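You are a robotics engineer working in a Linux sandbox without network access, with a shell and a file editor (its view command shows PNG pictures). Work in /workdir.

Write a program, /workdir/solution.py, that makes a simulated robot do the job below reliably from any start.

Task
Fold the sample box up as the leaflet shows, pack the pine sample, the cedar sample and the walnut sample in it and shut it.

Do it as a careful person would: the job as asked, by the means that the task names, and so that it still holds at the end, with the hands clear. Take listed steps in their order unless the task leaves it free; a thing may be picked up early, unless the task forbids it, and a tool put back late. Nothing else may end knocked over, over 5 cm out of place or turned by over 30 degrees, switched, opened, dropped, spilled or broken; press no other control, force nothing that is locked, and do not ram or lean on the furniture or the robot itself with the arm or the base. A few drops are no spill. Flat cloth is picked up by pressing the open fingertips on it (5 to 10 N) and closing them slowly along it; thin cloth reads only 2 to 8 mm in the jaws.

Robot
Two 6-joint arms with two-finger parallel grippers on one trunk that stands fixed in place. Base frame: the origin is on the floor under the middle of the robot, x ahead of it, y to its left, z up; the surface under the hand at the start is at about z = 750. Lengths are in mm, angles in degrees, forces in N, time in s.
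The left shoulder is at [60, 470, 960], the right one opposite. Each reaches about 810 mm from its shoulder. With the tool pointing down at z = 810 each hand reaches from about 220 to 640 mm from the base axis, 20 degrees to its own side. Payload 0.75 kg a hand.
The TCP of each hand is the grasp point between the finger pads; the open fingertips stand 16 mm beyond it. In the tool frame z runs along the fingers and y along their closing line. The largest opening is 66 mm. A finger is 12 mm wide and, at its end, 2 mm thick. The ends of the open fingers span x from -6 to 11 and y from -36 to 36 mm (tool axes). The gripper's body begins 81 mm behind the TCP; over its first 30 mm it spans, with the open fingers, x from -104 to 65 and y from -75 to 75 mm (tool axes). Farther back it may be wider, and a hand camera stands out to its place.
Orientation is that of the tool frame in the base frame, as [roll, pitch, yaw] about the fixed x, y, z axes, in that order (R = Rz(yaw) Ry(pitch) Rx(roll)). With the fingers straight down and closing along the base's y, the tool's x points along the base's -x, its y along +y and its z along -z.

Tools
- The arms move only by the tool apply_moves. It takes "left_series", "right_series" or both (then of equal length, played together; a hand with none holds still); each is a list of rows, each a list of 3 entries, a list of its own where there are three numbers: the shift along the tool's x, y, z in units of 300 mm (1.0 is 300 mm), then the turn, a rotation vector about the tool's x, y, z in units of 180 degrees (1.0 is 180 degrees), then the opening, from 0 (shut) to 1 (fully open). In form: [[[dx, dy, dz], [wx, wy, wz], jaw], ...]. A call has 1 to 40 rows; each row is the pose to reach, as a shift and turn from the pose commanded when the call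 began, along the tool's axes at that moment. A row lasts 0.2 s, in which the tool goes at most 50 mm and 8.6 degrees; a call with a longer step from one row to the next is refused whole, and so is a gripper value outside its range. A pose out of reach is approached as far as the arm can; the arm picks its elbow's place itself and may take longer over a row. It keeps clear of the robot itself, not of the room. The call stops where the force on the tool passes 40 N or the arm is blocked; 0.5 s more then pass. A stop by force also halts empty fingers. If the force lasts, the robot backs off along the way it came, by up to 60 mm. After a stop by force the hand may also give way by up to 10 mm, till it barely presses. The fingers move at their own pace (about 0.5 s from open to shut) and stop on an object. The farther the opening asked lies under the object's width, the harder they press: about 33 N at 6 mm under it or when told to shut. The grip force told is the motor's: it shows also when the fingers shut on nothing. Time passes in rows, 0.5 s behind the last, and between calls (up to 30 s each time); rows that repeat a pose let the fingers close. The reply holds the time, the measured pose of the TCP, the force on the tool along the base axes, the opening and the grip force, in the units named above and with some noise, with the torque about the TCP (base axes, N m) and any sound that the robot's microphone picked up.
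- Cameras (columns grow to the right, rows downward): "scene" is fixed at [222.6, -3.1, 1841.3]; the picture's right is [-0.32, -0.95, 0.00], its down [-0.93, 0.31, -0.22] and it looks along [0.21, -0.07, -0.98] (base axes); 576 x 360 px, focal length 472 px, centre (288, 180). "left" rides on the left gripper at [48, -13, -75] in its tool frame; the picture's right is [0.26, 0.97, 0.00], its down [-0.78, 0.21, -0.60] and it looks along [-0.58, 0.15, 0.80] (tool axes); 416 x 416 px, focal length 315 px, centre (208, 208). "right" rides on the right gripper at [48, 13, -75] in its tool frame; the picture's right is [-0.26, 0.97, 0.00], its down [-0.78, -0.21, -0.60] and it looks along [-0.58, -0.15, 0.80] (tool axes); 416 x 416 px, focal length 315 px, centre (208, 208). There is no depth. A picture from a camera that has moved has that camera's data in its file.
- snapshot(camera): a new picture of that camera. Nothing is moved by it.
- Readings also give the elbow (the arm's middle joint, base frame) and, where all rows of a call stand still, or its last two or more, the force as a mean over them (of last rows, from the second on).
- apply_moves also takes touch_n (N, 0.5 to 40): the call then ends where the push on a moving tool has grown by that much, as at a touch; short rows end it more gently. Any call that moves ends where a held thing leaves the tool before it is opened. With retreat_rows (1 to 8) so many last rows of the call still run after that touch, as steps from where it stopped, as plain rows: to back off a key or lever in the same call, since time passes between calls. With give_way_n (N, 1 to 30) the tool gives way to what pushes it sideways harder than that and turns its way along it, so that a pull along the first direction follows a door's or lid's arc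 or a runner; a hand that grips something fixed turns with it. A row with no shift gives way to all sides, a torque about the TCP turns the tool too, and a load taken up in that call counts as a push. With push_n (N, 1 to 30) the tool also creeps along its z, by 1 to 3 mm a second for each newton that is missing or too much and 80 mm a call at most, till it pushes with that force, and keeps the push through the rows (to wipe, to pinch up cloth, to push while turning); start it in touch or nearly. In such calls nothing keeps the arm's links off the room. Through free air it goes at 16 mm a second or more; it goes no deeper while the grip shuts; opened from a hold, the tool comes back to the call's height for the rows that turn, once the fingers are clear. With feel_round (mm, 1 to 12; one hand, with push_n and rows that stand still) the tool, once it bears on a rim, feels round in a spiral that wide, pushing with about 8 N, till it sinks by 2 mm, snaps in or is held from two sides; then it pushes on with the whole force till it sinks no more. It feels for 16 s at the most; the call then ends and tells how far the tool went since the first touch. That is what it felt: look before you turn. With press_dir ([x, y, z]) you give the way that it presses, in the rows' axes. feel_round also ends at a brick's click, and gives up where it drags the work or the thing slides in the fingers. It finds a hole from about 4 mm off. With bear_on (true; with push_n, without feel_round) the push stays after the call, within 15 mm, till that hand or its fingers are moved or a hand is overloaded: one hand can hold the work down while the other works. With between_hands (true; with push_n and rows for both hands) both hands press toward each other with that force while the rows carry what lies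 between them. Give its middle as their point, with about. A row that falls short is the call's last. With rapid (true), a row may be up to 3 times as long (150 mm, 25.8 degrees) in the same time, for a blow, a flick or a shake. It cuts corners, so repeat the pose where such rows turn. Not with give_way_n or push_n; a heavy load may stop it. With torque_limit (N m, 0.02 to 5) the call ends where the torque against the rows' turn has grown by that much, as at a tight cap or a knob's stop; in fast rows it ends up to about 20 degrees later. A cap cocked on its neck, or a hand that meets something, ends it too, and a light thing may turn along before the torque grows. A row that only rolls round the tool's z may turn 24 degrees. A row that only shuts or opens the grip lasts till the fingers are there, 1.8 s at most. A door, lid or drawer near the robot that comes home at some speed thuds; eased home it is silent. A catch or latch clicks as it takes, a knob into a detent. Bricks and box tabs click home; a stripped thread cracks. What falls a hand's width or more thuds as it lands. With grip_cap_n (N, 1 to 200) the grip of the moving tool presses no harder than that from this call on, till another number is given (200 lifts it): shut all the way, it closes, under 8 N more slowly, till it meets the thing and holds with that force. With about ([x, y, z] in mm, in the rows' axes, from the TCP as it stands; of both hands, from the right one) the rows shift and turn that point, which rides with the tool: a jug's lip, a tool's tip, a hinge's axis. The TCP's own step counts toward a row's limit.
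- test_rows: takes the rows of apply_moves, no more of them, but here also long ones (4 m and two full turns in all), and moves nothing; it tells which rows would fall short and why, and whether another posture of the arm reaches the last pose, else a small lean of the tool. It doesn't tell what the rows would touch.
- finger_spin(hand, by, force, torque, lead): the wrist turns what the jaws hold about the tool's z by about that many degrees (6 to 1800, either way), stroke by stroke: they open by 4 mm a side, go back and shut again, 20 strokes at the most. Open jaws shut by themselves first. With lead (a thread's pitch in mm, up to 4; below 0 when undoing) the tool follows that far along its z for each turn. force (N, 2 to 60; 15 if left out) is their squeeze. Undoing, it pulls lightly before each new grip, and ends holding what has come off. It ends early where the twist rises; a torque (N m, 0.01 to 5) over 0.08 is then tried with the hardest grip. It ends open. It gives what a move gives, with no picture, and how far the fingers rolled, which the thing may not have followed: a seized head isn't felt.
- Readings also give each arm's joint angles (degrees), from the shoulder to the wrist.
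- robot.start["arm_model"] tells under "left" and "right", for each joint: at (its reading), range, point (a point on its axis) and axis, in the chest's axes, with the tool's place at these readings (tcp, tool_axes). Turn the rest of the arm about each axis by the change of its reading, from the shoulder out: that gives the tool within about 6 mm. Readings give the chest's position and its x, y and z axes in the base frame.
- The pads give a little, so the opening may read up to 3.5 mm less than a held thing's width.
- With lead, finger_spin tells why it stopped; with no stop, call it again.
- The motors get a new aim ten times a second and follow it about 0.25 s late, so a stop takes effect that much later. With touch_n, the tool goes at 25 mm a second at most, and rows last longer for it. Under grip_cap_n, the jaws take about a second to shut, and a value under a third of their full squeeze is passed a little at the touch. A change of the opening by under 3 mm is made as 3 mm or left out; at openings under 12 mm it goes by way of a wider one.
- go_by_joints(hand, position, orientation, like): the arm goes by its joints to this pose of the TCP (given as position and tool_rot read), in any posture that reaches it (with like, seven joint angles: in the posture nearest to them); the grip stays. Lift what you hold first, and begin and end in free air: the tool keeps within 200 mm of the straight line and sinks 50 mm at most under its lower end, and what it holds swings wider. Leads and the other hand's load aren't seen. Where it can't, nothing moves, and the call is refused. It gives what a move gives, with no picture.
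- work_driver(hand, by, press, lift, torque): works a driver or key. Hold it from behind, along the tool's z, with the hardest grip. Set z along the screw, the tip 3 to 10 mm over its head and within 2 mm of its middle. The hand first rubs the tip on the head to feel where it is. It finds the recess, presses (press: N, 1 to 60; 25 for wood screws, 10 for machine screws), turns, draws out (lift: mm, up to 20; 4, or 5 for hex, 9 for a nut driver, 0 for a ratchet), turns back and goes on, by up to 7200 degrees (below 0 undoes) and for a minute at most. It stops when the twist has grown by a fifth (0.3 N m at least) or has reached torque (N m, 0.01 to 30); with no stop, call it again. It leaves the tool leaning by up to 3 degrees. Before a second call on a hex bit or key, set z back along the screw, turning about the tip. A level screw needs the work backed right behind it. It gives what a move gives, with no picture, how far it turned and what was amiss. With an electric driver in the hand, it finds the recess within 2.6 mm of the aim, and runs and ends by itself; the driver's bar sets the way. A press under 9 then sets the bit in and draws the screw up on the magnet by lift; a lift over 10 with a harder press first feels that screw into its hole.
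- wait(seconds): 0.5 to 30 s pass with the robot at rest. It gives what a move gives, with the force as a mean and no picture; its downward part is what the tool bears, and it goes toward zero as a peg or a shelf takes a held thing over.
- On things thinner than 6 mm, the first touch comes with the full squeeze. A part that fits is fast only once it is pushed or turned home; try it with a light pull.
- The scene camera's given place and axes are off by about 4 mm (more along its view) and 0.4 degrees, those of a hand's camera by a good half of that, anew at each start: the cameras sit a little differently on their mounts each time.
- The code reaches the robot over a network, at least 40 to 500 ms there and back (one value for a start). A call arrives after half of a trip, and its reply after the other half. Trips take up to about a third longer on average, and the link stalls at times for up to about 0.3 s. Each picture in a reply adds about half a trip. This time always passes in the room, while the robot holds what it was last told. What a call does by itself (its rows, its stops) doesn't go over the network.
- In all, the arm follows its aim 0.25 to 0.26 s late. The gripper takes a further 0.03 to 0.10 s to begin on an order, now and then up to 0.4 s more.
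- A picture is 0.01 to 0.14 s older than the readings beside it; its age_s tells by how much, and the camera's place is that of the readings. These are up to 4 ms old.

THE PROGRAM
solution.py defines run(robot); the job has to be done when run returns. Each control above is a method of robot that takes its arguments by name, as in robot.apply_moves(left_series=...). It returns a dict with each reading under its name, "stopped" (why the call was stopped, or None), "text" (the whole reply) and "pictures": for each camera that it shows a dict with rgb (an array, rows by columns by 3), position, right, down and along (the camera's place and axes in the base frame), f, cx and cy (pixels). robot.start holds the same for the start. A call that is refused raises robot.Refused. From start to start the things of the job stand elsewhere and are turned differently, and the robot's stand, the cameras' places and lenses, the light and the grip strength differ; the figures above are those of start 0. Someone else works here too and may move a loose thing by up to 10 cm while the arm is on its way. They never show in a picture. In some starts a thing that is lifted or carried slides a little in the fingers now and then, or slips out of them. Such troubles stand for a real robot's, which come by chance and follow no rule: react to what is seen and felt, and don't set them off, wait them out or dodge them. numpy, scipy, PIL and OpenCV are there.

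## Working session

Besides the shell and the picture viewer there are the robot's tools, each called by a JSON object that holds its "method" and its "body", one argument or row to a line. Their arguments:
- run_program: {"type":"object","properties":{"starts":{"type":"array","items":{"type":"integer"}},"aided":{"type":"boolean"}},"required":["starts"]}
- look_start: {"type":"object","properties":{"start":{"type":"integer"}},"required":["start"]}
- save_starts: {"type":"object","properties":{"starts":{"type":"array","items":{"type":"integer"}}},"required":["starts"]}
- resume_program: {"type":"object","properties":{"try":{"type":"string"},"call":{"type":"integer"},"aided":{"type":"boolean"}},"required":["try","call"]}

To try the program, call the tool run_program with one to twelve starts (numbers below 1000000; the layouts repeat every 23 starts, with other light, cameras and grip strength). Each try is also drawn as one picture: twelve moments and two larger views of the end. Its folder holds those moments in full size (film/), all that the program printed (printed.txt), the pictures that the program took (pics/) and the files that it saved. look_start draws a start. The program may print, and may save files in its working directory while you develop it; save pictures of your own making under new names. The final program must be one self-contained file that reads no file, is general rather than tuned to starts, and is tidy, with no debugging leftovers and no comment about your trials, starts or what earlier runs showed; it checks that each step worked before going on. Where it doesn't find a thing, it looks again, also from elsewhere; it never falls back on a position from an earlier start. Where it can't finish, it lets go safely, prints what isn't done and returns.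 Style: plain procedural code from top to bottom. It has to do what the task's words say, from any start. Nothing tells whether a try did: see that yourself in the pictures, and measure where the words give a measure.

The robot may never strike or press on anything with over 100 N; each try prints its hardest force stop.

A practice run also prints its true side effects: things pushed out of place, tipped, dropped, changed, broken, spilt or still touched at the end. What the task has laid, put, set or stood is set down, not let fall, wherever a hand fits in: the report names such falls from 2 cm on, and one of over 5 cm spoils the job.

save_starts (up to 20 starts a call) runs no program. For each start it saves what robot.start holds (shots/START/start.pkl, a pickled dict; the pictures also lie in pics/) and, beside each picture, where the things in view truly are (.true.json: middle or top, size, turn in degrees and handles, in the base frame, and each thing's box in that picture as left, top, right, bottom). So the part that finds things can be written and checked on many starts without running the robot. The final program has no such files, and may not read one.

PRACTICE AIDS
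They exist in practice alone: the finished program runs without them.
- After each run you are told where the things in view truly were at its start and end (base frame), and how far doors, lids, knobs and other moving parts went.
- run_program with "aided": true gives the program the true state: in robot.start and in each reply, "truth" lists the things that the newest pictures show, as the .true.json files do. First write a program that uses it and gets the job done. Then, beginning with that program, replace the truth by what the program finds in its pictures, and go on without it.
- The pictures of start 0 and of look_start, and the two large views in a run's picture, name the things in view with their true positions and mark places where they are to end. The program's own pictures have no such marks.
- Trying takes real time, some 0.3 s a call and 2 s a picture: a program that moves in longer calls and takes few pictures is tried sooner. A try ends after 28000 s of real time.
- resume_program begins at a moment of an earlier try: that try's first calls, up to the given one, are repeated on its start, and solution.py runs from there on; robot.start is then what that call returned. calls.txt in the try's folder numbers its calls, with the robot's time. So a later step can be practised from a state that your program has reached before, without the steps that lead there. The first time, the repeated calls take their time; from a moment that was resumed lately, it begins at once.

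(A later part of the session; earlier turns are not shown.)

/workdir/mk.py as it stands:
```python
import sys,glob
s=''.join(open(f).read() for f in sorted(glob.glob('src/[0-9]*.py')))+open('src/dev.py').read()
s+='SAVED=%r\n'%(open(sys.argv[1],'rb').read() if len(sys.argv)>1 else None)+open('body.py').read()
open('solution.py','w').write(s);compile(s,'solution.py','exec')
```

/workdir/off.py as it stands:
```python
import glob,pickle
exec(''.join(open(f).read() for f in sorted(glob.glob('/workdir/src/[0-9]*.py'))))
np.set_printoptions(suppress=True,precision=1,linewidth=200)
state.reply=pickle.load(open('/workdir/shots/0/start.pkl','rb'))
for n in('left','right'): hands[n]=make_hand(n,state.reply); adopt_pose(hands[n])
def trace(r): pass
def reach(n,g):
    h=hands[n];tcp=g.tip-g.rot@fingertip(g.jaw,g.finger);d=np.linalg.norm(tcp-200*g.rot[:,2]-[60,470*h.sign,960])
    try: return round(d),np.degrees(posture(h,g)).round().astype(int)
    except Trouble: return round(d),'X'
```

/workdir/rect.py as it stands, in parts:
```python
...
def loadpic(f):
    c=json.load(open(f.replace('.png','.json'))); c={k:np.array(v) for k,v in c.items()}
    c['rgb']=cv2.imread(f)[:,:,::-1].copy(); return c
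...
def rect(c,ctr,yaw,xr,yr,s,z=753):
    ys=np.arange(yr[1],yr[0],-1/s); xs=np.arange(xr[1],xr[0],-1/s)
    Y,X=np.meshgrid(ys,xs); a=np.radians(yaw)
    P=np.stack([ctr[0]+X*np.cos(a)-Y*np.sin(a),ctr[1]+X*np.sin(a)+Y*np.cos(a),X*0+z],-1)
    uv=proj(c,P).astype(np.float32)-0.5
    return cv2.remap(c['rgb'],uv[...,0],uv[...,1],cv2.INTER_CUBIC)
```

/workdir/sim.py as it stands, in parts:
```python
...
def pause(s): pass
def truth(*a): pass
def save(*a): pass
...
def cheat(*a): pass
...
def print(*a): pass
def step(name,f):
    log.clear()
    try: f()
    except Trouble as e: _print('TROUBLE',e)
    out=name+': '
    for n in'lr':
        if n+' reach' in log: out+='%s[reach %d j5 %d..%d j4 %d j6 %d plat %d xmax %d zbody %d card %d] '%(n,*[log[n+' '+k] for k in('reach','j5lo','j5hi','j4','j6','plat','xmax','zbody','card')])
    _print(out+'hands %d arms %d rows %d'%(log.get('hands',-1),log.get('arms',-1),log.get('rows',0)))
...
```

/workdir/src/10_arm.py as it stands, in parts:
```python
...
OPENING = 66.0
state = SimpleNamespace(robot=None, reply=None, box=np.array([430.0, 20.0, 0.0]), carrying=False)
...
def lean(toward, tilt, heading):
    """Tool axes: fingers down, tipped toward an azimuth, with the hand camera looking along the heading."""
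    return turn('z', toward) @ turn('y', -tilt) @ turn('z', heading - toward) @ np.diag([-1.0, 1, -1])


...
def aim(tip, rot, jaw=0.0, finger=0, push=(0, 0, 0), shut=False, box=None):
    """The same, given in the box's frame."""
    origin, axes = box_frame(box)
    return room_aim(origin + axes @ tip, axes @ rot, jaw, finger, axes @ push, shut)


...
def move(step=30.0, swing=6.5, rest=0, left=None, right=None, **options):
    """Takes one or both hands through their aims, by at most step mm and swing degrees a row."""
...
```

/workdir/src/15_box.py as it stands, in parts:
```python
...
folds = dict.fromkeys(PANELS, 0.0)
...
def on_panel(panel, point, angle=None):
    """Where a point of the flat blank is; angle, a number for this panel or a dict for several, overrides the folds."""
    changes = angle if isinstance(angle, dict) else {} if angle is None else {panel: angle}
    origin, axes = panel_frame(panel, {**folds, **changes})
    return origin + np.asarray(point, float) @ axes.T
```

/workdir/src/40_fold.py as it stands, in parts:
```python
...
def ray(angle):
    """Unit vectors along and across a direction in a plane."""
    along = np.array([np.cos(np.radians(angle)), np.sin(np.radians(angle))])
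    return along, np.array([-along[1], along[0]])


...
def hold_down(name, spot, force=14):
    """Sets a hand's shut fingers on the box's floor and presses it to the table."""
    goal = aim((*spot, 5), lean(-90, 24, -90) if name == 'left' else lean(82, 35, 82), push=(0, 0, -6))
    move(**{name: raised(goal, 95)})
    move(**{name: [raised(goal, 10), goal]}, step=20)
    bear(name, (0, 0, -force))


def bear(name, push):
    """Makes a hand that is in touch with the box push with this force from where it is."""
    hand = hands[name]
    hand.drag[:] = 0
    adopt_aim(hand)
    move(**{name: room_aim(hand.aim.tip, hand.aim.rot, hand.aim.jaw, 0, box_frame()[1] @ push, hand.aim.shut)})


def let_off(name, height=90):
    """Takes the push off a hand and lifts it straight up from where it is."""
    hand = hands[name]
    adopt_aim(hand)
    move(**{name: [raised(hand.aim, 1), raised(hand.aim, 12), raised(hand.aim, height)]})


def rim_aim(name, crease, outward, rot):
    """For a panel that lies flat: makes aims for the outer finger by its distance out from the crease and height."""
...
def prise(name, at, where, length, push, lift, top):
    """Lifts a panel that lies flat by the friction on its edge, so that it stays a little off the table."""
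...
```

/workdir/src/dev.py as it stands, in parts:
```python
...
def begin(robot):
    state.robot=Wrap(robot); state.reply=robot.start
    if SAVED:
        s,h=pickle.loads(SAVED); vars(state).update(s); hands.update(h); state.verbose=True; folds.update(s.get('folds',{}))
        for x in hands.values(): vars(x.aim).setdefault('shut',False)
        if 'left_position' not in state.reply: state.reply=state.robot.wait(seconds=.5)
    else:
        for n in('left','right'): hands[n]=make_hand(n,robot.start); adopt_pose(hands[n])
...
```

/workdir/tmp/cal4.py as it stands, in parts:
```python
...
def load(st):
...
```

{"method": "resume_program", "body": {
  "try": "034_start0",
  "call": 164,
  "aided": true
}}

```text
start 0: the program ran to its end; ended at 294 s after 35 calls; force stops 0; side effects: sample box is still touched; sample box inner is still touched; picture: runs/037_start0/film.png
truly, at the start (base frame, mm): sample box middle [456.0, 33.0, 751.0], turned -10.0 degrees; pine sample middle [325.0, -287.0, 763.0], turned -91.0 degrees; sample box inside top [456.0, 35.0, 753.0], turned -10.0 degrees; cedar sample middle [509.0, -255.0, 763.0], turned -90.0 degrees; walnut sample middle [571.0, -342.0, 763.0], turned -80.0 degrees; sample box left side middle [346.0, 53.0, 751.0], turned to 0.0 degrees (shut 90.0, open 0.0); sample box left back ear middle [367.0, 168.0, 751.0], turned to 0.0 degrees (shut 90.0, open 0.0); sample box left front ear middle [325.0, -62.0, 751.0], turned to -0.0 degrees (shut 90.0, open 0.0); sample box inner wall middle [425.0, -139.0, 751.0], turned to 0.0 degrees (shut 90.0, open 0.0); sample box wall top middle [430.0, -111.0, 751.0], turned to -0.0 degrees (shut 90.0, open 0.0); sample box back wall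 middle [477.0, 149.0, 751.0], turned to -0.0 degrees (shut 90.0, open 0.0); sample box front wall middle [435.0, -82.0, 751.0], turned to -0.0 degrees (shut 90.0, open 0.0); sample box right front ear middle [545.0, -103.0, 751.0], turned to -0.0 degrees (shut 90.0, open 0.0); sample box right side middle [566.0, 13.0, 751.0], turned to 0.0 degrees (shut 90.0, open 0.0); sample box left lid wing middle [398.0, 280.0, 751.0], turned to 0.0 degrees (shut 90.0, open 0.0); sample box right back ear middle [587.0, 128.0, 751.0], turned to 0.0 degrees (shut 90.0, open 0.0)
truly, at the end (base frame, mm): sample box middle [419.0, 86.0, 751.0], turned -1.0 degrees; pine sample middle [325.0, -287.0, 763.0], turned -91.0 degrees; sample box inside top [419.0, 88.0, 753.0], turned -1.0 degrees; cedar sample middle [509.0, -255.0, 763.0], turned -90.0 degrees; walnut sample middle [571.0, -342.0, 763.0], turned -80.0 degrees; sample box inner wall middle [419.0, 10.0, 785.0], turned to 103.9 degrees (shut 90.0, open 0.0); sample box front wall middle [419.0, -7.0, 777.0], turned to 88.1 degrees (shut 90.0, open 0.0); sample box wall top middle [419.0, -5.0, 805.0], turned to 48.3 degrees (shut 90.0, open 0.0); sample box back wall middle [420.0, 203.0, 752.0], turned to 0.1 degrees (shut 90.0, open 0.0); sample box right front ear middle [477.0, -3.0, 778.0], turned to 89.4 degrees (shut 90.0, open 0.0); sample box left back ear middle [361.0, 174.0, 778.0], turned to 90.5 degrees (shut 90.0, open 0.0); sample box right back ear middle [479.0, 175.0, 778.0], turned to 87.2 degrees (shut 90.0, open 0.0); sample box left side middle [332.0, 87.0, 777.0], turned to 87.8 degrees (shut 90.0, open 0.0); sample box right side middle [507.0, 85.0, 777.0], turned to 87.7 degrees (shut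 90.0, open 0.0); sample box lid middle [421.0, 315.0, 752.0], turned to -0.2 degrees (shut 90.0, open 0.0); sample box left lid wing middle [319.0, 319.0, 752.0], turned to 0.2 degrees (shut 90.0, open 0.0)
truly, parts that move: sample box left side turns from 90 (shut) to 0 (open) degrees: 0 at the start, 0 to 87.9 on the way, 87.8 at the end; sample box left back ear turns from 90 (shut) to 0 (open) degrees: 0 at the start, 0 to 90.8 on the way, 90.5 at the end; sample box left front ear turns from 90 (shut) to 0 (open) degrees: -0 at the start, -0 to 90.1 on the way, 89.4 at the end; sample box inner wall turns from 90 (shut) to 0 (open) degrees: 0 at the start, 0 to 120.1 on the way, 103.9 at the end; sample box wall top turns from 90 (shut) to 0 (open) degrees: -0 at the start, -0 to 60.3 on the way, 48.3 at the end; sample box back wall turns from 90 (shut) to 0 (open) degrees: -0 at the start, -0 to 1 on the way, 0.1 at the end; sample box front wall turns from 90 (shut) to 0 (open) degrees: -0 at the start, -0.1 to 90.5 on the way, 88.1 at the end; sample box right front ear turns from 90 (shut) to 0 (open) degrees: -0 at the start, -0 to 91.5 on the way, 89.4 at the end
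[417.6  87.6   0.9]
rim [23.  46.6] 51.95752928565541
  T 418 86 751 -1.0 0 iw=15 wt=11
  T 418 86 752 -1.0 0 fw=14 iw=26 wt=22
  T 418 86 751 -1.0 0 fw=83 rfe=88
SAVED wall call 177
#178 r 280 tip [ -7.1 -53.2  75.6] e [-7.1  7.4 -1.1] r0.3 F [-5 -7  6] w40.6/2
  T 418 86 751 -1.0 0 fw=90 iw=34 lfe=90 rfe=91 wt=30
#180 r 281 tip [ -7.6 -51.   50.5] e [-7.6  0.6 -8.9] r1.8 F [-7 -5  7] w51.0/2
  T 418 86 751 -1.0 0 fw=87 iw=49 wt=56
#182 r 282 tip [ -5.1 -56.   34.1] e [ -5.1  -5.9 -11.4] r2.1 F [-10  -8   6] w48.5/2
  T 418 86 751 -1.0 0 iw=73 rfe=89 rs=86 wt=60
#184 r 284 tip [  0.2 -60.   24.3] e [ 0.2 -6.3 -7.2] r2.0 F [-11  -9   4] w43.5/2
  T 418 86 751 -1.0 0 iw=89
#186 r 285 tip [  1.8 -63.2  21.3] e [ 1.8 -1.   2.2] r0.5 F [-11  -9   4] w33.4/1
  T 418 86 751 -1.0 0 iw=95 wt=58
#188 r 286 tip [  1.9 -66.2  20.1] e [1.9 2.2 4.5] r0.6 F [-12 -12   4] w26.9/2
  T 418 85 751 -1.0 0 fw=89 iw=99
#190 r 288 tip [  1.  -71.2  19.6] e [1.  4.  6.2] r1.0 F [-12 -13   1] w19.0/3 stopped in row 1 (right hand): the held thing left the tool; the commanded pose is now the measured one
#191 r 289 tip [  1.5 -71.2  19.9] e [1.5 3.9 6.5] r1.0 F [-7 -8 -4] w19.0/4
#191 l 289 tip [-2.3 72.5  5.2] e [0.9 3.3 0. ] r0.5 F [ 3 -1  8] w0.0/26
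  T 418 85 752 -1.0 0 iw=106
#193 r 290 tip [  2.8 -75.6  22.7] e [ 2.8  5.1 10.3] r0.9 F [-13 -14   2] w14.6/4 stopped in row 1 (right hand): the held thing left the tool; the commanded pose is now the measured one
#194 r 291 tip [  2.7 -76.2  20.6] e [2.7 4.4 8.1] r1.5 F [16 20 -6] w13.4/3
#194 l 291 tip [-1.3 73.1  5.4] e [1.8 4.  0.3] r0.6 F [1 0 6] w0.0/26
  T 419 85 752 -1.0 0 iw=116 ls=88 rs=88 wt=56
#196 r 293 tip [  3.1 -84.5  19.6] e [3.1 3.5 7.6] r1.6 F [12 16  3] w8.3/18
  T 419 86 751 -1.0 0 iw=120 wt=59
SAVED pinched call 197
#198 r 294 tip [  2.9 -82.9  21.9] e [2.9 5.1 9.9] r1.7 F [-7 -7  0] w39.7/0
  T 419 86 751 -1.0 0 iw=104 wt=48
SAVED rolled call 199
```

```bash
cd /workdir; python3 - <<'E'
import json,glob
f=sorted(glob.glob('shots/0/pics/*scene*.true.json'))[0]
d=json.load(open(f)); d=d['things'] if isinstance(d,dict) else d
for t in d: print({k:v for k,v in t.items() if k!='box'})
E
```

```text
{'name': 'sample box', 'centre': [456.0, 33.0, 751.0], 'size': [173.0, 183.0, 3.0], 'yaw': -10.0, 'tilt': 0, 'foot_top_z': [750.0, 753.0]}
{'name': 'pine sample', 'centre': [325.0, -287.0, 763.0], 'size': [100.0, 38.0, 26.0], 'yaw': -91.0, 'tilt': 0, 'foot_top_z': [750.0, 776.0]}
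{'name': 'sample box inside', 'top': [456.0, 35.0, 753.0], 'size': [146.0, 146.0], 'yaw': -10.0}
{'name': 'cedar sample', 'centre': [509.0, -255.0, 763.0], 'size': [100.0, 38.0, 26.0], 'yaw': -90.0, 'tilt': 0, 'foot_top_z': [750.0, 776.0]}
{'name': 'walnut sample', 'centre': [571.0, -342.0, 763.0], 'size': [100.0, 38.0, 26.0], 'yaw': -80.0, 'tilt': 0, 'foot_top_z': [750.0, 776.0]}
{'name': 'sample box left side', 'centre': [346.0, 53.0, 751.0], 'moves': 'turns', 'axis': [0.18, 0.98, 0.0], 'pivot': [371.0, 49.0, 751.0], 'now': 0.0, 'shut_open': [90.0, 0.0]}
{'name': 'sample box left back ear', 'centre': [367.0, 168.0, 751.0], 'handles': [[381.0, 188.0, 751.0]], 'moves': 'turns', 'axis': [0.98, -0.18, 0.0], 'pivot': [361.0, 140.0, 751.0], 'now': 0.0, 'shut_open': [90.0, 0.0]}
{'name': 'sample box left front ear', 'centre': [325.0, -62.0, 751.0], 'handles': [[331.0, -86.0, 751.0]], 'moves': 'turns', 'axis': [-0.98, 0.18, 0.0], 'pivot': [329.0, -33.0, 751.0], 'now': -0.0, 'shut_open': [90.0, 0.0]}
{'name': 'sample box inner wall', 'centre': [425.0, -139.0, 751.0], 'handles': [[421.0, -155.0, 751.0]], 'moves': 'turns', 'axis': [-0.98, 0.18, 0.0], 'pivot': [429.0, -114.0, 751.0], 'now': 0.0, 'shut_open': [90.0, 0.0]}
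{'name': 'sample box wall top', 'centre': [430.0, -111.0, 751.0], 'moves': 'turns', 'axis': [-0.98, 0.18, 0.0], 'pivot': [430.0, -107.0, 751.0], 'now': -0.0, 'shut_open': [90.0, 0.0]}
{'name': 'sample box back wall', 'centre': [477.0, 149.0, 751.0], 'moves': 'turns', 'axis': [0.98, -0.18, 0.0], 'pivot': [473.0, 123.0, 751.0], 'now': -0.0, 'shut_open': [90.0, 0.0]}
{'name': 'sample box front wall', 'centre': [435.0, -82.0, 751.0], 'moves': 'turns', 'axis': [-0.98, 0.18, 0.0], 'pivot': [439.0, -57.0, 751.0], 'now': -0.0, 'shut_open': [90.0, 0.0]}
{'name': 'sample box right front ear', 'centre': [545.0, -103.0, 751.0], 'handles': [[537.0, -124.0, 751.0]], 'moves': 'turns', 'axis': [-0.98, 0.18, 0.0], 'pivot': [551.0, -74.0, 751.0], 'now': -0.0, 'shut_open': [90.0, 0.0]}
{'name': 'sample box right side', 'centre': [566.0, 13.0, 751.0], 'moves': 'turns', 'axis': [-0.18, -0.98, 0.0], 'pivot': [541.0, 18.0, 751.0], 'now': 0.0, 'shut_open': [90.0, 0.0]}
{'name': 'sample box left lid wing', 'centre': [398.0, 280.0, 751.0], 'handles': [[385.0, 295.0, 751.0]], 'moves': 'turns', 'axis': [0.18, 0.98, 0.0], 'pivot': [417.0, 274.0, 751.0], 'now': 0.0, 'shut_open': [90.0, 0.0]}
{'name': 'sample box right back ear', 'centre': [587.0, 128.0, 751.0], 'handles': [[587.0, 150.0, 751.0]], 'moves': 'turns', 'axis': [0.98, -0.18, 0.0], 'pivot': [583.0, 100.0, 751.0], 'now': 0.0, 'shut_open': [90.0, 0.0]}
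```

```bash
cd /workdir; ls runs/037_start0/film runs/037_start0/pics | head -60; ls runs/017_start1 runs/017_start8; cat tmp/edge.py | head -30; cat rect.py
```

```text
runs/037_start0/film:
00_256s.png
01_256s.png
02_256s.png
03_270s.png
04_278s.png
05_280s.png
06_282s.png
07_284s.png
08_286s.png
09_291s.png
10_293s.png
11_294s.png

runs/037_start0/pics:
204_scene.json
204_scene.png
205_scene.json
205_scene.png
206_scene.json
206_scene.png
213_scene.json
213_scene.png
216_scene.json
216_scene.png
218_scene.json
218_scene.png
220_scene.json
220_scene.png
222_scene.json
222_scene.png
224_scene.json
224_scene.png
226_scene.json
226_scene.png
228_scene.json
228_scene.png
230_scene.json
230_scene.png
233_scene.json
233_scene.png
236_scene.json
236_scene.png
238_scene.json
238_scene.png
240_scene.json
240_scene.png
runs/017_start1:
calls.txt
film
film.png
log.pkl
pics
pics.pkl
printed.txt
solution.py

runs/017_start8:
calls.txt
film
film.png
log.pkl
pics
pics.pkl
printed.txt
solution.py
import pickle,json,numpy as np,cv2
from scipy import ndimage
tiles=[]
for s in range(23):
    st=pickle.load(open('shots/%d/start.pkl'%s,'rb'));p=st['pictures']['scene']
    xs=np.arange(720,150,-3.);ys=np.arange(420,-420,-3.)
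    G=np.stack([*np.meshgrid(xs,ys,indexing='ij'),np.full((len(xs),len(ys)),750.)],-1)
    L=(G-p['position'])@np.array([p['right'],p['down'],p['along']]).T
    u=(L[...,0]/L[...,2]*p['f']+p['cx']-.5).astype(np.float32);v=(L[...,1]/L[...,2]*p['f']+p['cy']-.5).astype(np.float32)
    im=cv2.remap(np.ascontiguousarray(p['rgb']),u,v,1);im=np.clip(im*(200/np.percentile(im,95)),0,255).astype(np.uint8)
    for x in(285,): im[int((720-x)/3),::4]=(0,255,0)
    cv2.putText(im,str(s),(2,14),0,.5,(255,0,0),2);tiles.append(im)
tiles.append(tiles[0]*0)
cv2.imwrite('tmp/m.png',np.vstack([np.hstack(tiles[i:i+5] if i<20 else tiles[20:]+[tiles[0]*0]) for i in range(0,24,5)])[...,::-1])
import numpy as np, json, cv2
def loadpic(f):
    c=json.load(open(f.replace('.png','.json'))); c={k:np.array(v) for k,v in c.items()}
    c['rgb']=cv2.imread(f)[:,:,::-1].copy(); return c
def proj(c,P):
    d=P-c['position']; z=d@c['along']
    return np.stack([c['cx']+c['f']*(d@c['right'])/z,c['cy']+c['f']*(d@c['down'])/z],-1)
def rect(c,ctr,yaw,xr,yr,s,z=753):
    ys=np.arange(yr[1],yr[0],-1/s); xs=np.arange(xr[1],xr[0],-1/s)
    Y,X=np.meshgrid(ys,xs); a=np.radians(yaw)
    P=np.stack([ctr[0]+X*np.cos(a)-Y*np.sin(a),ctr[1]+X*np.sin(a)+Y*np.cos(a),X*0+z],-1)
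    uv=proj(c,P).astype(np.float32)-0.5
    return cv2.remap(c['rgb'],uv[...,0],uv[...,1],cv2.INTER_CUBIC)
```

```bash
cd /workdir; cat > tmp/r1.py <<'E'
exec(open('off.py').read())
import json
from rect import *
c=loadpic('start0/pics/000_left.png') if 0 else None
import glob
tiles=[]
for s in range(23):
    for cam in('left','right'):
        f=glob.glob('shots/%d/pics/*%s.png'%(s,cam))[0]
        c=loadpic(f); d=json.load(open(glob.glob('shots/%d/pics/*scene*.true.json'%s)[0])); d=d['things'] if isinstance(d,dict) else d
        b=[t for t in d if t['name']=='sample box'][0]
        im=rect(c,b['centre'],b['yaw'],(-150,150),(-230,-50),1.0)
        g=im.astype(float); frac=((g[...,0]>g[...,2]*1.5)&(g[...,0]>60)).mean()
        tiles.append((frac,im))
tiles.sort(key=lambda t:-t[0])
cv2.imwrite('tmp/m.png',cv2.resize(np.hstack([t[1] for t in tiles[:4]]),None,fx=2,fy=2,interpolation=cv2.INTER_CUBIC)[...,::-1])
E
python3 tmp/r1.py; python3 - <<'E'
import pickle
p=pickle.load(open('/workdir/runs/017_start1/pics.pkl','rb')); print(type(p),len(p),type(p[0]), p[0].keys() if isinstance(p[0],dict) else [type(x) for x in p[0]])
E
```

```text
<class 'list'> 72 <class 'tuple'> [<class 'str'>, <class 'tuple'>, <class 'dict'>, <class 'dict'>]
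```

View /workdir/tmp/m.png

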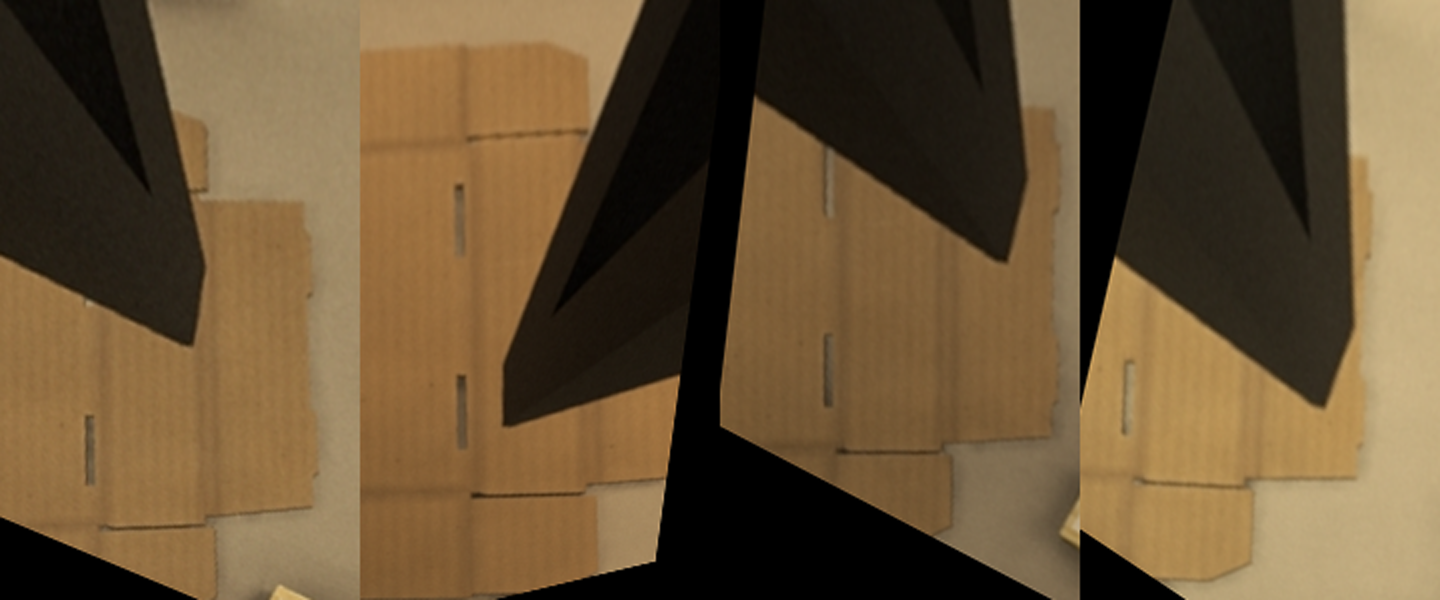

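```bash
cd /workdir
cat > body.py <<'E'
def tuck():
    rot = lean(90, 45, 0)
    lead = 1 if rot[1, 1] > 0 else -1
    def astride(z, gap, push):
        return aim((10, -95, z), rot, gap / OPENING, -lead, push)
    def inner(angle, gap=0, force=0):
        normal = np.array([0, *ray(180 - angle)[0]])
        normal = np.array([0, -np.cos(np.radians(angle)), np.sin(np.radians(angle))])
        place = on_panel('inner wall', (-14, -187, -gap - np.interp(angle, [130, 180], [1, 4])), {'front wall': 90, 'wall top': 90, 'inner wall': angle - 90})
        return aim(place, lean(-90, 30, -90), push=-force * normal)
    move(right=[astride(45, 45, (0, 2, -2)), astride(30, 40, (0, 2, -4)), astride(18, 32, (0, 2, -8))], step=8); truth()
    bear('right', (0, 3, -14)); truth()
    let_off('left', 30)
    move(left=[inner(125, 25), inner(130, 4)], step=20); truth()
    bear('right', (0, 3, -6))
    for angles in ((140, 150, 160), (170,), (180,)):
        move(left=[inner(a, 0, 4) for a in angles], step=6); truth()
    move(left=inner(180, 0, 10)); truth()
    bear('right', (0, 6, -18)); truth()
    move(left=inner(180, 20)); truth()
    let_off('right', 60); truth()
def run(robot):
    begin(robot)
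    state.box[1]+=2
    tuck(); pause(5); truth('scene','left','right'); save('rolled')
E
cat > tmp/t2.py <<'E'
exec(open('sim.py').read());exec(open('body.py').read())
for k in folds: folds[k]=80 if 'side' in k else 90 if 'ear' in k else 0
hold_down('left',(0,68)); place('right',aim((0,-75,80),lean(90,30,0),.3))
step('roll',tuck)
E
python3 tmp/t2.py; python3 mk.py runs/037_start0/state_wall.pkl
```

```text
roll: l[reach 493 j5 35..38 j4 38 j6 86 plat 148 xmax 492 zbody 54 card 30] r[reach 518 j5 36..44 j4 64 j6 24 plat 177 xmax 534 zbody 44 card 43] hands 3 arms 84 rows 46
```

```bash
cd /workdir; sed -i 's/aim((10, -95, z)/aim((18, -95, z)/; s/(-14, -187/(-20, -187/' body.py; python3 tmp/t2.py; python3 mk.py runs/037_start0/state_wall.pkl
```

```text
roll: l[reach 489 j5 34..38 j4 38 j6 86 plat 142 xmax 492 zbody 54 card 30] r[reach 519 j5 37..44 j4 63 j6 24 plat 179 xmax 542 zbody 44 card 43] hands 3 arms 85 rows 46
```

{"method": "resume_program", "body": {
  "try": "037_start0",
  "call": 177,
  "aided": true
}}

```text
start 0: the program ran to its end; ended at 305 s after 28 calls; force stops 0; side effects: none; picture: runs/038_start0/film.png
truly, at the start (base frame, mm): sample box middle [456.0, 33.0, 751.0], turned -10.0 degrees; pine sample middle [325.0, -287.0, 763.0], turned -91.0 degrees; sample box inside top [456.0, 35.0, 753.0], turned -10.0 degrees; cedar sample middle [509.0, -255.0, 763.0], turned -90.0 degrees; walnut sample middle [571.0, -342.0, 763.0], turned -80.0 degrees; sample box left side middle [346.0, 53.0, 751.0], turned to 0.0 degrees (shut 90.0, open 0.0); sample box left back ear middle [367.0, 168.0, 751.0], turned to 0.0 degrees (shut 90.0, open 0.0); sample box left front ear middle [325.0, -62.0, 751.0], turned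 to -0.0 degrees (shut 90.0, open 0.0); sample box inner wall middle [425.0, -139.0, 751.0], turned to 0.0 degrees (shut 90.0, open 0.0); sample box wall top middle [430.0, -111.0, 751.0], turned to -0.0 degrees (shut 90.0, open 0.0); sample box back wall middle [477.0, 149.0, 751.0], turned to -0.0 degrees (shut 90.0, open 0.0); sample box front wall middle [435.0, -82.0, 751.0], turned to -0.0 degrees (shut 90.0, open 0.0); sample box right front ear middle [545.0, -103.0, 751.0], turned to -0.0 degrees (shut 90.0, open 0.0); sample box right side middle [566.0, 13.0, 751.0], turned to 0.0 degrees (shut 90.0, open 0.0); sample box left lid wing middle [398.0, 280.0, 751.0], turned to 0.0 degrees (shut 90.0, open 0.0); sample box right back ear middle [587.0, 128.0, 751.0], turned to 0.0 degrees (shut 90.0, open 0.0)
truly, at the end (base frame, mm): sample box middle [430.0, 95.0, 752.0], turned 8.0 degrees; pine sample middle [325.0, -287.0, 763.0], turned -91.0 degrees; cedar sample middle [509.0, -255.0, 763.0], turned -90.0 degrees; walnut sample middle [571.0, -342.0, 763.0], turned -80.0 degrees; sample box left front ear middle [378.0, -2.0, 784.0], turned to 88.7 degrees (shut 90.0, open 0.0); sample box front wall middle [445.0, -11.0, 773.0], turned to 55.4 degrees (shut 90.0, open 0.0); sample box inner wall middle [446.0, -23.0, 825.0], turned to 26.2 degrees (shut 90.0, open 0.0); sample box wall top middle [447.0, -26.0, 797.0], turned to 16.5 degrees (shut 90.0, open 0.0); sample box left side middle [338.0, 82.0, 776.0], turned to 74.9 degrees (shut 90.0, open 0.0); sample box right front ear middle [507.0, 17.0, 784.0], turned to 90.9 degrees (shut 90.0, open 0.0); sample box right side middle [523.0, 107.0, 776.0], turned to 74.7 degrees (shut 90.0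, open 0.0); sample box left back ear middle [353.0, 173.0, 784.0], turned to 90.4 degrees (shut 90.0, open 0.0); sample box right back ear middle [483.0, 192.0, 784.0], turned to 87.1 degrees (shut 90.0, open 0.0); sample box back wall middle [414.0, 211.0, 751.0], turned to -0.0 degrees (shut 90.0, open 0.0); sample box lid middle [399.0, 322.0, 751.0], turned to 0.0 degrees (shut 90.0, open 0.0); leaflet middle [758.0, -10.0, 883.0], turned -83.0 degrees
truly, parts that move: sample box left side turns from 90 (shut) to 0 (open) degrees: 0 at the start, 0 to 85.6 on the way, 74.9 at the end; sample box left back ear turns from 90 (shut) to 0 (open) degrees: 0 at the start, 0 to 90.8 on the way, 90.4 at the end; sample box left front ear turns from 90 (shut) to 0 (open) degrees: -0 at the start, -0 to 149.7 on the way, 88.7 at the end; sample box inner wall turns from 90 (shut) to 0 (open) degrees: 0 at the start, 0 to 51.4 on the way, 26.2 at the end; sample box wall top turns from 90 (shut) to 0 (open) degrees: -0 at the start, -0 to 35 on the way, 16.5 at the end; sample box back wall turns from 90 (shut) to 0 (open) degrees: -0 at the start, -0 to 0.2 on the way, -0 at the end; sample box front wall turns from 90 (shut) to 0 (open) degrees: -0 at the start, -0.1 to 103.8 on the way, 55.4 at the end; sample box right front ear turns from 90 (shut) to 0 (open) degrees: -0 at the start, -0 to 149.6 on the way, 90.9 at the end
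#178 r 281 tip [ 12.6 -76.   51.8] e [-5.4 19.  33.8] r3.2 F [-6 -4 30] w29.6/0
  T 422 88 751 1.0 0 fw=104 iw=19 lfe=150 ls=70 rfe=150 rs=70 wt=15
#180 r 282 tip [ 11.9 -70.9  50.8] e [ -0.2  -4.9 -11.8] r1.6 F [7 4 5] w33.0/3
  T 422 88 751 1.0 0 fw=102 iw=30 lfe=134 rfe=134 wt=29
#182 l 284 tip [-0.7 73.6 35.1] e [ 0.5 -0.6  0.2] r0.4 F [ 3 -2 -6] w0.0/26
#183 l 286 tip [ -5.8 -37.   35. ] e [14.2 14.7  1.6] r1.8 F [-8 16  6] w0.0/25
  T 430 79 751 3.0 0 fw=100 iw=37 lfe=130 rfe=130 wt=33
#185 r 287 tip [ 21.2 -82.2  48.9] e [ 0.2 -0.9 -0.2] r0.4 F [-2 -6  6] w32.6/2
#186 l 289 tip [  5.  -49.3  23.4] e [25.  18.5  4.5] r3.2 F [-6 22 10] w0.0/25
  T 435 69 751 5.0 0 fw=98 iw=44 ls=73 rs=73
#188 l 290 tip [  7.4 -51.9  21.6] e [27.4 21.4  5.1] r3.4 F [-9 25 12] w0.0/26
  T 437 68 751 5.0 0 iw=47 wt=30
#190 l 292 tip [  9.3 -57.4  20.9] e [29.3 21.7  5.8] r3.6 F [-1  1  2] w0.0/26 stopped in row 2 (right hand): the held thing left the tool; the commanded pose is now the measured one
#191 l 293 tip [ 10.1 -59.2  21. ] e [30.1 19.9  5.9] r3.7 F [-1 16  1] w0.0/26
#191 r 293 tip [ 35.8 -97.9  50. ] e [ 14.8 -16.6   0.9] r1.6 F [ -5 -14   3] w33.0/4
  T 437 66 751 5.0 0 fw=93 iw=51 lfe=118 rfe=119
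#193 l 294 tip [ 10.3 -61.3  21.9] e [30.3 17.8  6.8] r4.2 F [ 0 19  1] w0.0/26
  T 437 66 751 6.0 0 fw=91 lfe=115 rfe=116
#195 r 295 tip [  37.1 -101.5   52.5] e [ 0.5 -3.1  2.1] r1.8 F [1 1 3] w32.0/0 stopped in row 3 (right hand): the held thing left the tool; the commanded pose is now the measured one
#196 r 296 tip [  37.1 -102.1   52.7] e [ 0.5 -3.7  2.3] r2.0 F [ 2 -7 13] w32.3/1
#196 l 296 tip [ 10.2 -66.2  24.5] e [30.2 12.9  9.4] r4.6 F [ 3 15 -1] w0.0/26
  T 436 66 751 6.0 0 fw=87 iw=49 lfe=105 rfe=106 wt=32
#198 l 297 tip [-12.9 -62.1  25.9] e [ 7.1 -3.  10.8] r1.5 F [ 8 -9 -5] w0.0/26
  T 433 66 751 8.0 0 fw=91 lfe=110 ls=75 rfe=111 rs=75
#200 r 299 tip [ 37.3 -96.8 123.7] e [ 2.1  1.6 12.3] r1.1 F [-1  0 -6] w31.8/0
  T 430 95 752 8.0 0 fw=55 iw=26 lfe=89 rfe=91
  T 430 95 752 8.0 0 wt=16
SAVED rolled call 205
```

```bash
cd /workdir; python3 - <<'E'
s=open('body.py').read()
a=s.index("    rot = lean(90, 45, 0)"); b=s.index("    def inner")
s=s[:a]+'''    def astride(inside, outside, push):
        span = np.subtract(inside, outside)
        rot = lean(90, np.degrees(np.arctan2(span[1], span[0])), 0)
        return aim((18, *inside), rot, np.hypot(*span) / OPENING, 1 if rot[1, 1] > 0 else -1, (0, *push))
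'''+s[b:]
a=s.index("    move(right=[astride(45"); b=s.index("    bear('right', (0, 3, -14))")
s=s[:a]+'''    move(right=[astride((-70, 79), (-108, 58), (2, -1)), astride((-61, 73), (-108, 48), (2, -2)), astride((-56, 56), (-105, 28), (0, -3))], step=8); truth()
    move(right=astride((-60, 46), (-101, 18), (0, -4)), step=6); truth()
    move(right=astride((-71, 41), (-95, 18), (0, -6)), step=6); truth()
'''+s[b:]
s=s.replace("bear('right', (0, 3,","bear('right', (0, 0,").replace("state.box[1]+=2","state.box[1]+=1")
open('body.py','w').write(s)
E
python3 tmp/t2.py; python3 mk.py runs/037_start0/state_wall.pkl
```

```text
roll: l[reach 489 j5 34..38 j4 38 j6 86 plat 142 xmax 492 zbody 54 card 30] r[reach 534 j5 37..48 j4 60 j6 29 plat 181 xmax 542 zbody 47 card 46] hands 2 arms 82 rows 50
```

{"method": "resume_program", "body": {
  "try": "037_start0",
  "call": 177,
  "aided": true
}}

```text
start 0: the program ran to its end; ended at 306 s after 31 calls; force stops 0; side effects: sample box front is still touched; sample box inner is still touched; picture: runs/039_start0/film.png
truly, at the start (base frame, mm): sample box middle [456.0, 33.0, 751.0], turned -10.0 degrees; pine sample middle [325.0, -287.0, 763.0], turned -91.0 degrees; sample box inside top [456.0, 35.0, 753.0], turned -10.0 degrees; cedar sample middle [509.0, -255.0, 763.0], turned -90.0 degrees; walnut sample middle [571.0, -342.0, 763.0], turned -80.0 degrees; sample box left side middle [346.0, 53.0, 751.0], turned to 0.0 degrees (shut 90.0, open 0.0); sample box left back ear middle [367.0, 168.0, 751.0], turned to 0.0 degrees (shut 90.0, open 0.0); sample box left front ear middle [325.0, -62.0, 751.0], turned to -0.0 degrees (shut 90.0, open 0.0); sample box inner wall middle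 [425.0, -139.0, 751.0], turned to 0.0 degrees (shut 90.0, open 0.0); sample box wall top middle [430.0, -111.0, 751.0], turned to -0.0 degrees (shut 90.0, open 0.0); sample box back wall middle [477.0, 149.0, 751.0], turned to -0.0 degrees (shut 90.0, open 0.0); sample box front wall middle [435.0, -82.0, 751.0], turned to -0.0 degrees (shut 90.0, open 0.0); sample box right front ear middle [545.0, -103.0, 751.0], turned to -0.0 degrees (shut 90.0, open 0.0); sample box right side middle [566.0, 13.0, 751.0], turned to 0.0 degrees (shut 90.0, open 0.0); sample box left lid wing middle [398.0, 280.0, 751.0], turned to 0.0 degrees (shut 90.0, open 0.0); sample box right back ear middle [587.0, 128.0, 751.0], turned to 0.0 degrees (shut 90.0, open 0.0)
truly, at the end (base frame, mm): sample box middle [418.0, 67.0, 779.0], turned 6.0 degrees; pine sample middle [325.0, -287.0, 763.0], turned -91.0 degrees; sample box inside top [418.0, 69.0, 780.0], turned 6.0 degrees; cedar sample middle [509.0, -255.0, 763.0], turned -90.0 degrees; walnut sample middle [571.0, -342.0, 763.0], turned -80.0 degrees; sample box wall top middle [427.0, -20.0, 846.0], turned to 36.1 degrees (shut 90.0, open 0.0); sample box inner wall middle [424.0, 2.0, 834.0], turned to 89.6 degrees (shut 90.0, open 0.0); sample box front wall middle [427.0, -22.0, 818.0], turned to 82.6 degrees (shut 90.0, open 0.0); sample box right front ear middle [485.0, -10.0, 818.0], turned to 88.8 degrees (shut 90.0, open 0.0); sample box left side middle [330.0, 62.0, 804.0], turned to 87.2 degrees (shut 90.0, open 0.0); sample box right side middle [505.0, 80.0, 804.0], turned to 87.2 degrees (shut 90.0, open 0.0); sample box left back ear middle [350.0, 152.0, 793.0], turned to 90.2 degrees (shut 90.0, open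 0.0); sample box right back ear middle [467.0, 166.0, 792.0], turned to 86.9 degrees (shut 90.0, open 0.0); sample box back wall middle [406.0, 183.0, 763.0], turned to 3.0 degrees (shut 90.0, open 0.0); sample box lid middle [394.0, 294.0, 757.0], turned to 2.9 degrees (shut 90.0, open 0.0); sample box left lid wing middle [293.0, 287.0, 757.0], turned to 0.3 degrees (shut 90.0, open 0.0)
truly, parts that move: sample box left side turns from 90 (shut) to 0 (open) degrees: 0 at the start, 0 to 87.3 on the way, 87.2 at the end; sample box left back ear turns from 90 (shut) to 0 (open) degrees: 0 at the start, 0 to 90.7 on the way, 90.2 at the end; sample box left front ear turns from 90 (shut) to 0 (open) degrees: -0 at the start, -0 to -0 on the way, -0 at the end; sample box inner wall turns from 90 (shut) to 0 (open) degrees: 0 at the start, 0 to 110 on the way, 89.6 at the end; sample box wall top turns from 90 (shut) to 0 (open) degrees: -0 at the start, -0 to 58.2 on the way, 36.1 at the end; sample box back wall turns from 90 (shut) to 0 (open) degrees: -0 at the start, -3.2 to 3 on the way, 3 at the end; sample box front wall turns from 90 (shut) to 0 (open) degrees: -0 at the start, -0 to 89.4 on the way, 82.6 at the end; sample box right front ear turns from 90 (shut) to 0 (open) degrees: -0 at the start, -0 to 93.7 on the way, 88.8 at the end
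#178 r 281 tip [ 12.2 -50.1  58.3] e [-5.8  5.9  2.3] r0.9 F [2 4 7] w57.0/1
  T 418 86 751 -1.0 0 fw=89 iw=38 rfe=94 wt=53
#180 r 282 tip [ 12.4 -54.9  47. ] e [-5.6  5.1  1. ] r1.1 F [1 4 7] w49.9/2
  T 418 86 751 -1.0 0 fw=85 iw=55 rfe=89 wt=58
#182 r 283 tip [ 10.6 -66.6  37.8] e [-7.4  4.4 -3.2] r1.9 F [ 8 10 -1] w34.2/3
  T 418 86 751 -1.0 0 fw=88 iw=88 rs=86 wt=51
#184 r 284 tip [ 11.2 -80.5  24.1] e [ 0.1 -1.4 -2.1] r1.2 F [ 3  4 10] w34.6/4
  T 418 85 751 -1.0 0 iw=94
#186 l 286 tip [-2.6 72.3 35. ] e [ 0.2 -0.1  0.3] r0.2 F [-1  1 -5] w0.0/26
#187 l 288 tip [-21.3 -51.5  35.1] e [-1.3  0.2  1.6] r0.1 F [-6  7  3] w0.0/25
  T 417 82 752 -1.0 0 
#189 r 289 tip [  8.8 -82.8  18.6] e [-0.6 -0.6 -1.2] r0.7 F [0 0 5] w34.4/5
#190 l 290 tip [-23.8 -71.7  22.7] e [-3.8 -3.9  3.8] r0.4 F [-9 11  6] w0.0/26
  T 416 78 753 1.0 1 iw=101
#192 l 291 tip [-22.9 -75.3  21.3] e [-2.9 -2.   4.8] r0.3 F [-7 12  6] w0.0/26
  T 416 77 753 2.0 1 iw=105 wt=53
#194 l 292 tip [-18.6 -79.1  18.7] e [1.4 0.  3.6] r0.4 F [-7 13  4] w0.0/26
  T 415 75 753 3.0 1 bw=-2 iw=109 wt=55
#196 l 293 tip [-31.  -94.9  22.7] e [-11.  -15.8   7.6] r1.6 F [-6 11  4] w0.0/26
  T 401 68 762 14.0 7 
#198 r 295 tip [ 16.5 -93.7  12.1] e [-1.1 -2.4 -5.2] r1.4 F [ 0 -1  1] w33.4/1 stopped in row 3 (right hand): the held thing left the tool; the commanded pose is now the measured one
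#199 r 296 tip [ 16.4 -94.   12.1] e [-1.2 -2.6 -5.2] r1.8 F [ 3 -2  7] w33.3/0
#199 l 296 tip [ -32.7 -100.8   26.1] e [-12.7 -21.7  11. ] r2.1 F [ 0  2 -4] w0.0/26
  T 392 61 768 20.0 10 iw=104 l=-2 wt=52
#201 l 297 tip [-14.5 -63.   26.7] e [ 5.5 -3.9 11.6] r1.5 F [ 7 -9 -5] w0.0/26
  T 418 68 756 3.0 3 wt=49
#203 r 300 tip [ 21.1 -95.3  80.5] e [ 4.9 -1.6  8.3] r1.1 F [ 2  1 -5] w31.8/1
  T 418 67 781 6.0 8 bw=3 fw=83 iw=90 l=3 wt=36
  T 418 67 779 6.0 8 
SAVED rolled call 208
```

```bash
cd /workdir
cat > body.py <<'E'
def right_side(side):
    rot = lean(75, 33, 85) if side == 1 else lean(110, 15, 90)
    outer = 1 if rot[0, 1] * side > 0 else -1
    def at(x, z, force=0):
        return aim((x * side, -60, z), rot, 0.8, outer, (-force * side, 0, 0))
    move(right=[at(116, 80), at(116, 36), at(92, 36), at(85, 36, 5)], step=20)
    pause(5); truth()
    move(right=[at(108, 36), at(108, 80)], step=15)
    pause(3); truth()
def astride(inside, outside, push, x=0):
    span = np.subtract(inside, outside)
    rot = lean(90, np.degrees(np.arctan2(span[1], span[0])), 0)
    return aim((x, *inside), rot, np.hypot(*span) / OPENING, 1 if rot[1, 1] > 0 else -1, (0, *push))
def roll_front():
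    at, where = rim_aim('right', (0, -146), -90, lean(90, 16, 0))
    prise('right', at, where, 52, 10, 5, 60)
    rot = lean(90, 32, 0)
    lead = 1 if rot[1, 1] > 0 else -1
    def on_arc(angle):
        radius = np.interp(angle, [0, 25, 90], [103, 95, 86])
        return aim((0, *([-91.5, 1.5] + ray(180 - angle)[0] * radius)), rot, 0, lead)
    move(right=[aim((0, -212, 14), rot, 0, lead), aim((0, -210, 1), rot, 0, lead, (0, 0, -2))], step=10)
    move(right=[on_arc(a) for a in range(0, 81, 10)], step=12); truth()
    save('wall'); state.verbose=True
    move(right=[astride((-88, 83), (-100, 76), (1, 0)), astride((-72, 79), (-108, 58), (1, -1)), astride((-62, 73), (-108, 48), (1, -2)), astride((-56, 56), (-105, 28), (0, -3))], step=8); truth()
    move(right=astride((-53, 43), (-102, 18), (0, -3)), step=6); truth()
    move(right=astride((-57, 29), (-98, 15), (-2, -3)), step=6); truth()
    move(right=astride((-66, 19), (-96, 13), (-2, -3)), step=6); truth()
    move(right=astride((-76, 14), (-95, 12), (0, -4)), step=6); truth()
    move(right=astride((-82, 12), (-94, 12), (0, -4)), step=6); truth()
    move(right=aim((0, -88, 12), lean(90, 0, 0), 10 / OPENING, push=(0, 0, -4), shut=True), rest=4); truth()
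    save('pinched')
    move(right=aim((0, -88, 12), lean(90, 0, 0), 0.6)); pause(3); truth()
def run(robot):
    begin(robot); state.verbose=False
    cheat(); state.box[1]+=1
    right_side(1); right_side(-1); save('upright')
    roll_front(); save('rolled')
E
cat > tmp/t2.py <<'E'
exec(open('sim.py').read());exec(open('body.py').read())
for k in folds: folds[k]=80 if 'side' in k else 90 if 'ear' in k else 0
hold_down('left',(0,68))
for s in(1,-1): step('right',lambda:right_side(s))
step('roll',roll_front)
E
python3 tmp/t2.py; python3 mk.py runs/034_start0/state_upright.pkl
```

```text
right: r[reach 574 j5 39..50 j4 25 j6 57 plat 174 xmax 569 zbody 65 card 47] hands 43 arms 140 rows 17
right: r[reach 564 j5 49..63 j4 20 j6 50 plat 81 xmax 544 zbody 94 card 51] hands 2 arms 106 rows 20
roll: r[reach 594 j5 34..80 j4 52 j6 52 plat 93 xmax 524 zbody 43 card 34] hands 27 arms 91 rows 113
```

{"method": "resume_program", "body": {
  "try": "034_start0",
  "call": 164,
  "aided": true
}}

```text
start 0: the program ran to its end; ended at 323 s after 40 calls; force stops 0; side effects: sample box is still touched; sample box inner is still touched; picture: runs/040_start0/film.png
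truly, at the start (base frame, mm): sample box middle [456.0, 33.0, 751.0], turned -10.0 degrees; pine sample middle [325.0, -287.0, 763.0], turned -91.0 degrees; sample box inside top [456.0, 35.0, 753.0], turned -10.0 degrees; cedar sample middle [509.0, -255.0, 763.0], turned -90.0 degrees; walnut sample middle [571.0, -342.0, 763.0], turned -80.0 degrees; sample box left side middle [346.0, 53.0, 751.0], turned to 0.0 degrees (shut 90.0, open 0.0); sample box left back ear middle [367.0, 168.0, 751.0], turned to 0.0 degrees (shut 90.0, open 0.0); sample box left front ear middle [325.0, -62.0, 751.0], turned to -0.0 degrees (shut 90.0, open 0.0); sample box inner wall middle [425.0, -139.0, 751.0], turned to 0.0 degrees (shut 90.0, open 0.0); sample box wall top middle [430.0, -111.0, 751.0], turned to -0.0 degrees (shut 90.0, open 0.0); sample box back wall middle [477.0, 149.0, 751.0], turned to -0.0 degrees (shut 90.0, open 0.0); sample box front wall middle [435.0, -82.0, 751.0], turned to -0.0 degrees (shut 90.0, open 0.0); sample box right front ear middle [545.0, -103.0, 751.0], turned to -0.0 degrees (shut 90.0, open 0.0); sample box right side middle [566.0, 13.0, 751.0], turned to 0.0 degrees (shut 90.0, open 0.0); sample box left lid wing middle [398.0, 280.0, 751.0], turned to 0.0 degrees (shut 90.0, open 0.0); sample box right back ear middle [587.0, 128.0, 751.0], turned to 0.0 degrees (shut 90.0, open 0.0)
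truly, at the end (base frame, mm): sample box middle [425.0, 85.0, 751.0], turned 2.0 degrees; pine sample middle [325.0, -287.0, 763.0], turned -91.0 degrees; sample box inside top [425.0, 86.0, 753.0], turned 2.0 degrees; cedar sample middle [509.0, -255.0, 763.0], turned -90.0 degrees; walnut sample middle [571.0, -342.0, 763.0], turned -80.0 degrees; sample box inner wall middle [428.0, 8.0, 786.0], turned to 112.1 degrees (shut 90.0, open 0.0); sample box front wall middle [429.0, -8.0, 777.0], turned to 87.8 degrees (shut 90.0, open 0.0); sample box wall top middle [429.0, -7.0, 805.0], turned to 38.7 degrees (shut 90.0, open 0.0); sample box back wall middle [420.0, 202.0, 752.0], turned to 0.1 degrees (shut 90.0, open 0.0); sample box left back ear middle [363.0, 170.0, 777.0], turned to 90.7 degrees (shut 90.0, open 0.0); sample box right back ear middle [479.0, 177.0, 777.0], turned to 87.3 degrees (shut 90.0, open 0.0); sample box right front ear middle [486.0, -1.0, 777.0], turned to 89.5 degrees (shut 90.0, open 0.0); sample box left side middle [338.0, 81.0, 777.0], turned to 89.5 degrees (shut 90.0, open 0.0); sample box right side middle [511.0, 88.0, 777.0], turned to 89.4 degrees (shut 90.0, open 0.0); sample box lid middle [415.0, 314.0, 752.0], turned to -0.1 degrees (shut 90.0, open 0.0); sample box left lid wing middle [313.0, 313.0, 752.0], turned to 0.2 degrees (shut 90.0, open 0.0)
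truly, parts that move: sample box left side turns from 90 (shut) to 0 (open) degrees: 0 at the start, 0 to 92 on the way, 89.5 at the end; sample box left back ear turns from 90 (shut) to 0 (open) degrees: 0 at the start, 0 to 90.8 on the way, 90.7 at the end; sample box left front ear turns from 90 (shut) to 0 (open) degrees: -0 at the start, -0 to 92 on the way, 89.5 at the end; sample box inner wall turns from 90 (shut) to 0 (open) degrees: 0 at the start, 0 to 134.9 on the way, 112.1 at the end; sample box wall top turns from 90 (shut) to 0 (open) degrees: -0 at the start, -0 to 56.1 on the way, 38.7 at the end; sample box back wall turns from 90 (shut) to 0 (open) degrees: -0 at the start, -0 to 1.3 on the way, 0.1 at the end; sample box front wall turns from 90 (shut) to 0 (open) degrees: -0 at the start, -0.1 to 90.6 on the way, 87.8 at the end; sample box right front ear turns from 90 (shut) to 0 (open) degrees: -0 at the start, -0 to 94.1 on the way, 89.5 at the end
  T 414 82 751 -2.0 0 rs=92
  T 413 82 751 -2.0 0 rs=84
  T 424 84 751 3.0 0 ls=92
  T 424 84 751 3.0 0 ls=86
SAVED upright call 178
rim [20.1 47.9] 51.96271249949685
  T 425 87 751 3.0 0 fw=46 iw=47
SAVED wall call 186
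#187 r 309 tip [  2.5 -57.9  56.3] e [ 2.5 -1.9  0.3] r0.7 F [ 1 -1  8] w55.5/0
  T 425 87 751 3.0 0 fw=71 iw=91 rfe=87
#189 r 310 tip [  2.1 -52.4  46.6] e [2.1 0.6 3.6] r0.6 F [-8 -8  6] w55.5/1
  T 425 87 751 3.0 0 fw=78 iw=99 lfe=92 ls=88 rfe=94 rs=88 wt=19
#191 r 311 tip [  2.3 -53.4  39.8] e [ 2.3  3.6 10.8] r1.1 F [-8 -7 11] w44.0/2
  T 425 87 751 3.0 0 iw=108 lfe=90 ls=90 rfe=90 rs=90
#193 r 313 tip [  2.3 -54.   36.2] e [ 2.3 12.  17.2] r2.0 F [-8 -6 13] w39.7/28
  T 425 87 751 3.0 0 fw=83 iw=123
#195 r 314 tip [  0.2 -68.2  19.2] e [0.2 7.8 5.2] r1.3 F [-5 -5  0] w22.1/8 stopped in row 2 (right hand): the held thing left the tool; the commanded pose is now the measured one
#196 r 315 tip [ -0.7 -70.1  20.3] e [-0.7  5.9  6.3] r0.8 F [-10 -11   0] w20.6/10
#196 l 315 tip [-0.1 72.6  5. ] e [ 3.   4.4 -0.2] r0.6 F [ 5 -1  8] w0.0/26
  T 424 85 752 2.0 1 fw=90 iw=134 wt=25
#198 r 317 tip [ -0.5 -76.1  20.7] e [-0.5  5.9  8.7] r1.1 F [-15 -17   0] w14.4/12
  T 424 85 753 2.0 1 iw=128 wt=42
#200 r 318 tip [ -0.1 -86.4  18.5] e [-0.1  1.6  6.5] r0.4 F [ 0 -1  1] w8.6/24
  T 425 85 753 2.0 1 iw=123 wt=56
SAVED pinched call 201
#202 r 320 tip [  0.9 -83.6  18.8] e [0.9 4.4 6.8] r1.0 F [3 5 0] w39.7/0
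  T 425 85 751 2.0 0 fw=88 iw=112 wt=39
SAVED rolled call 204
```

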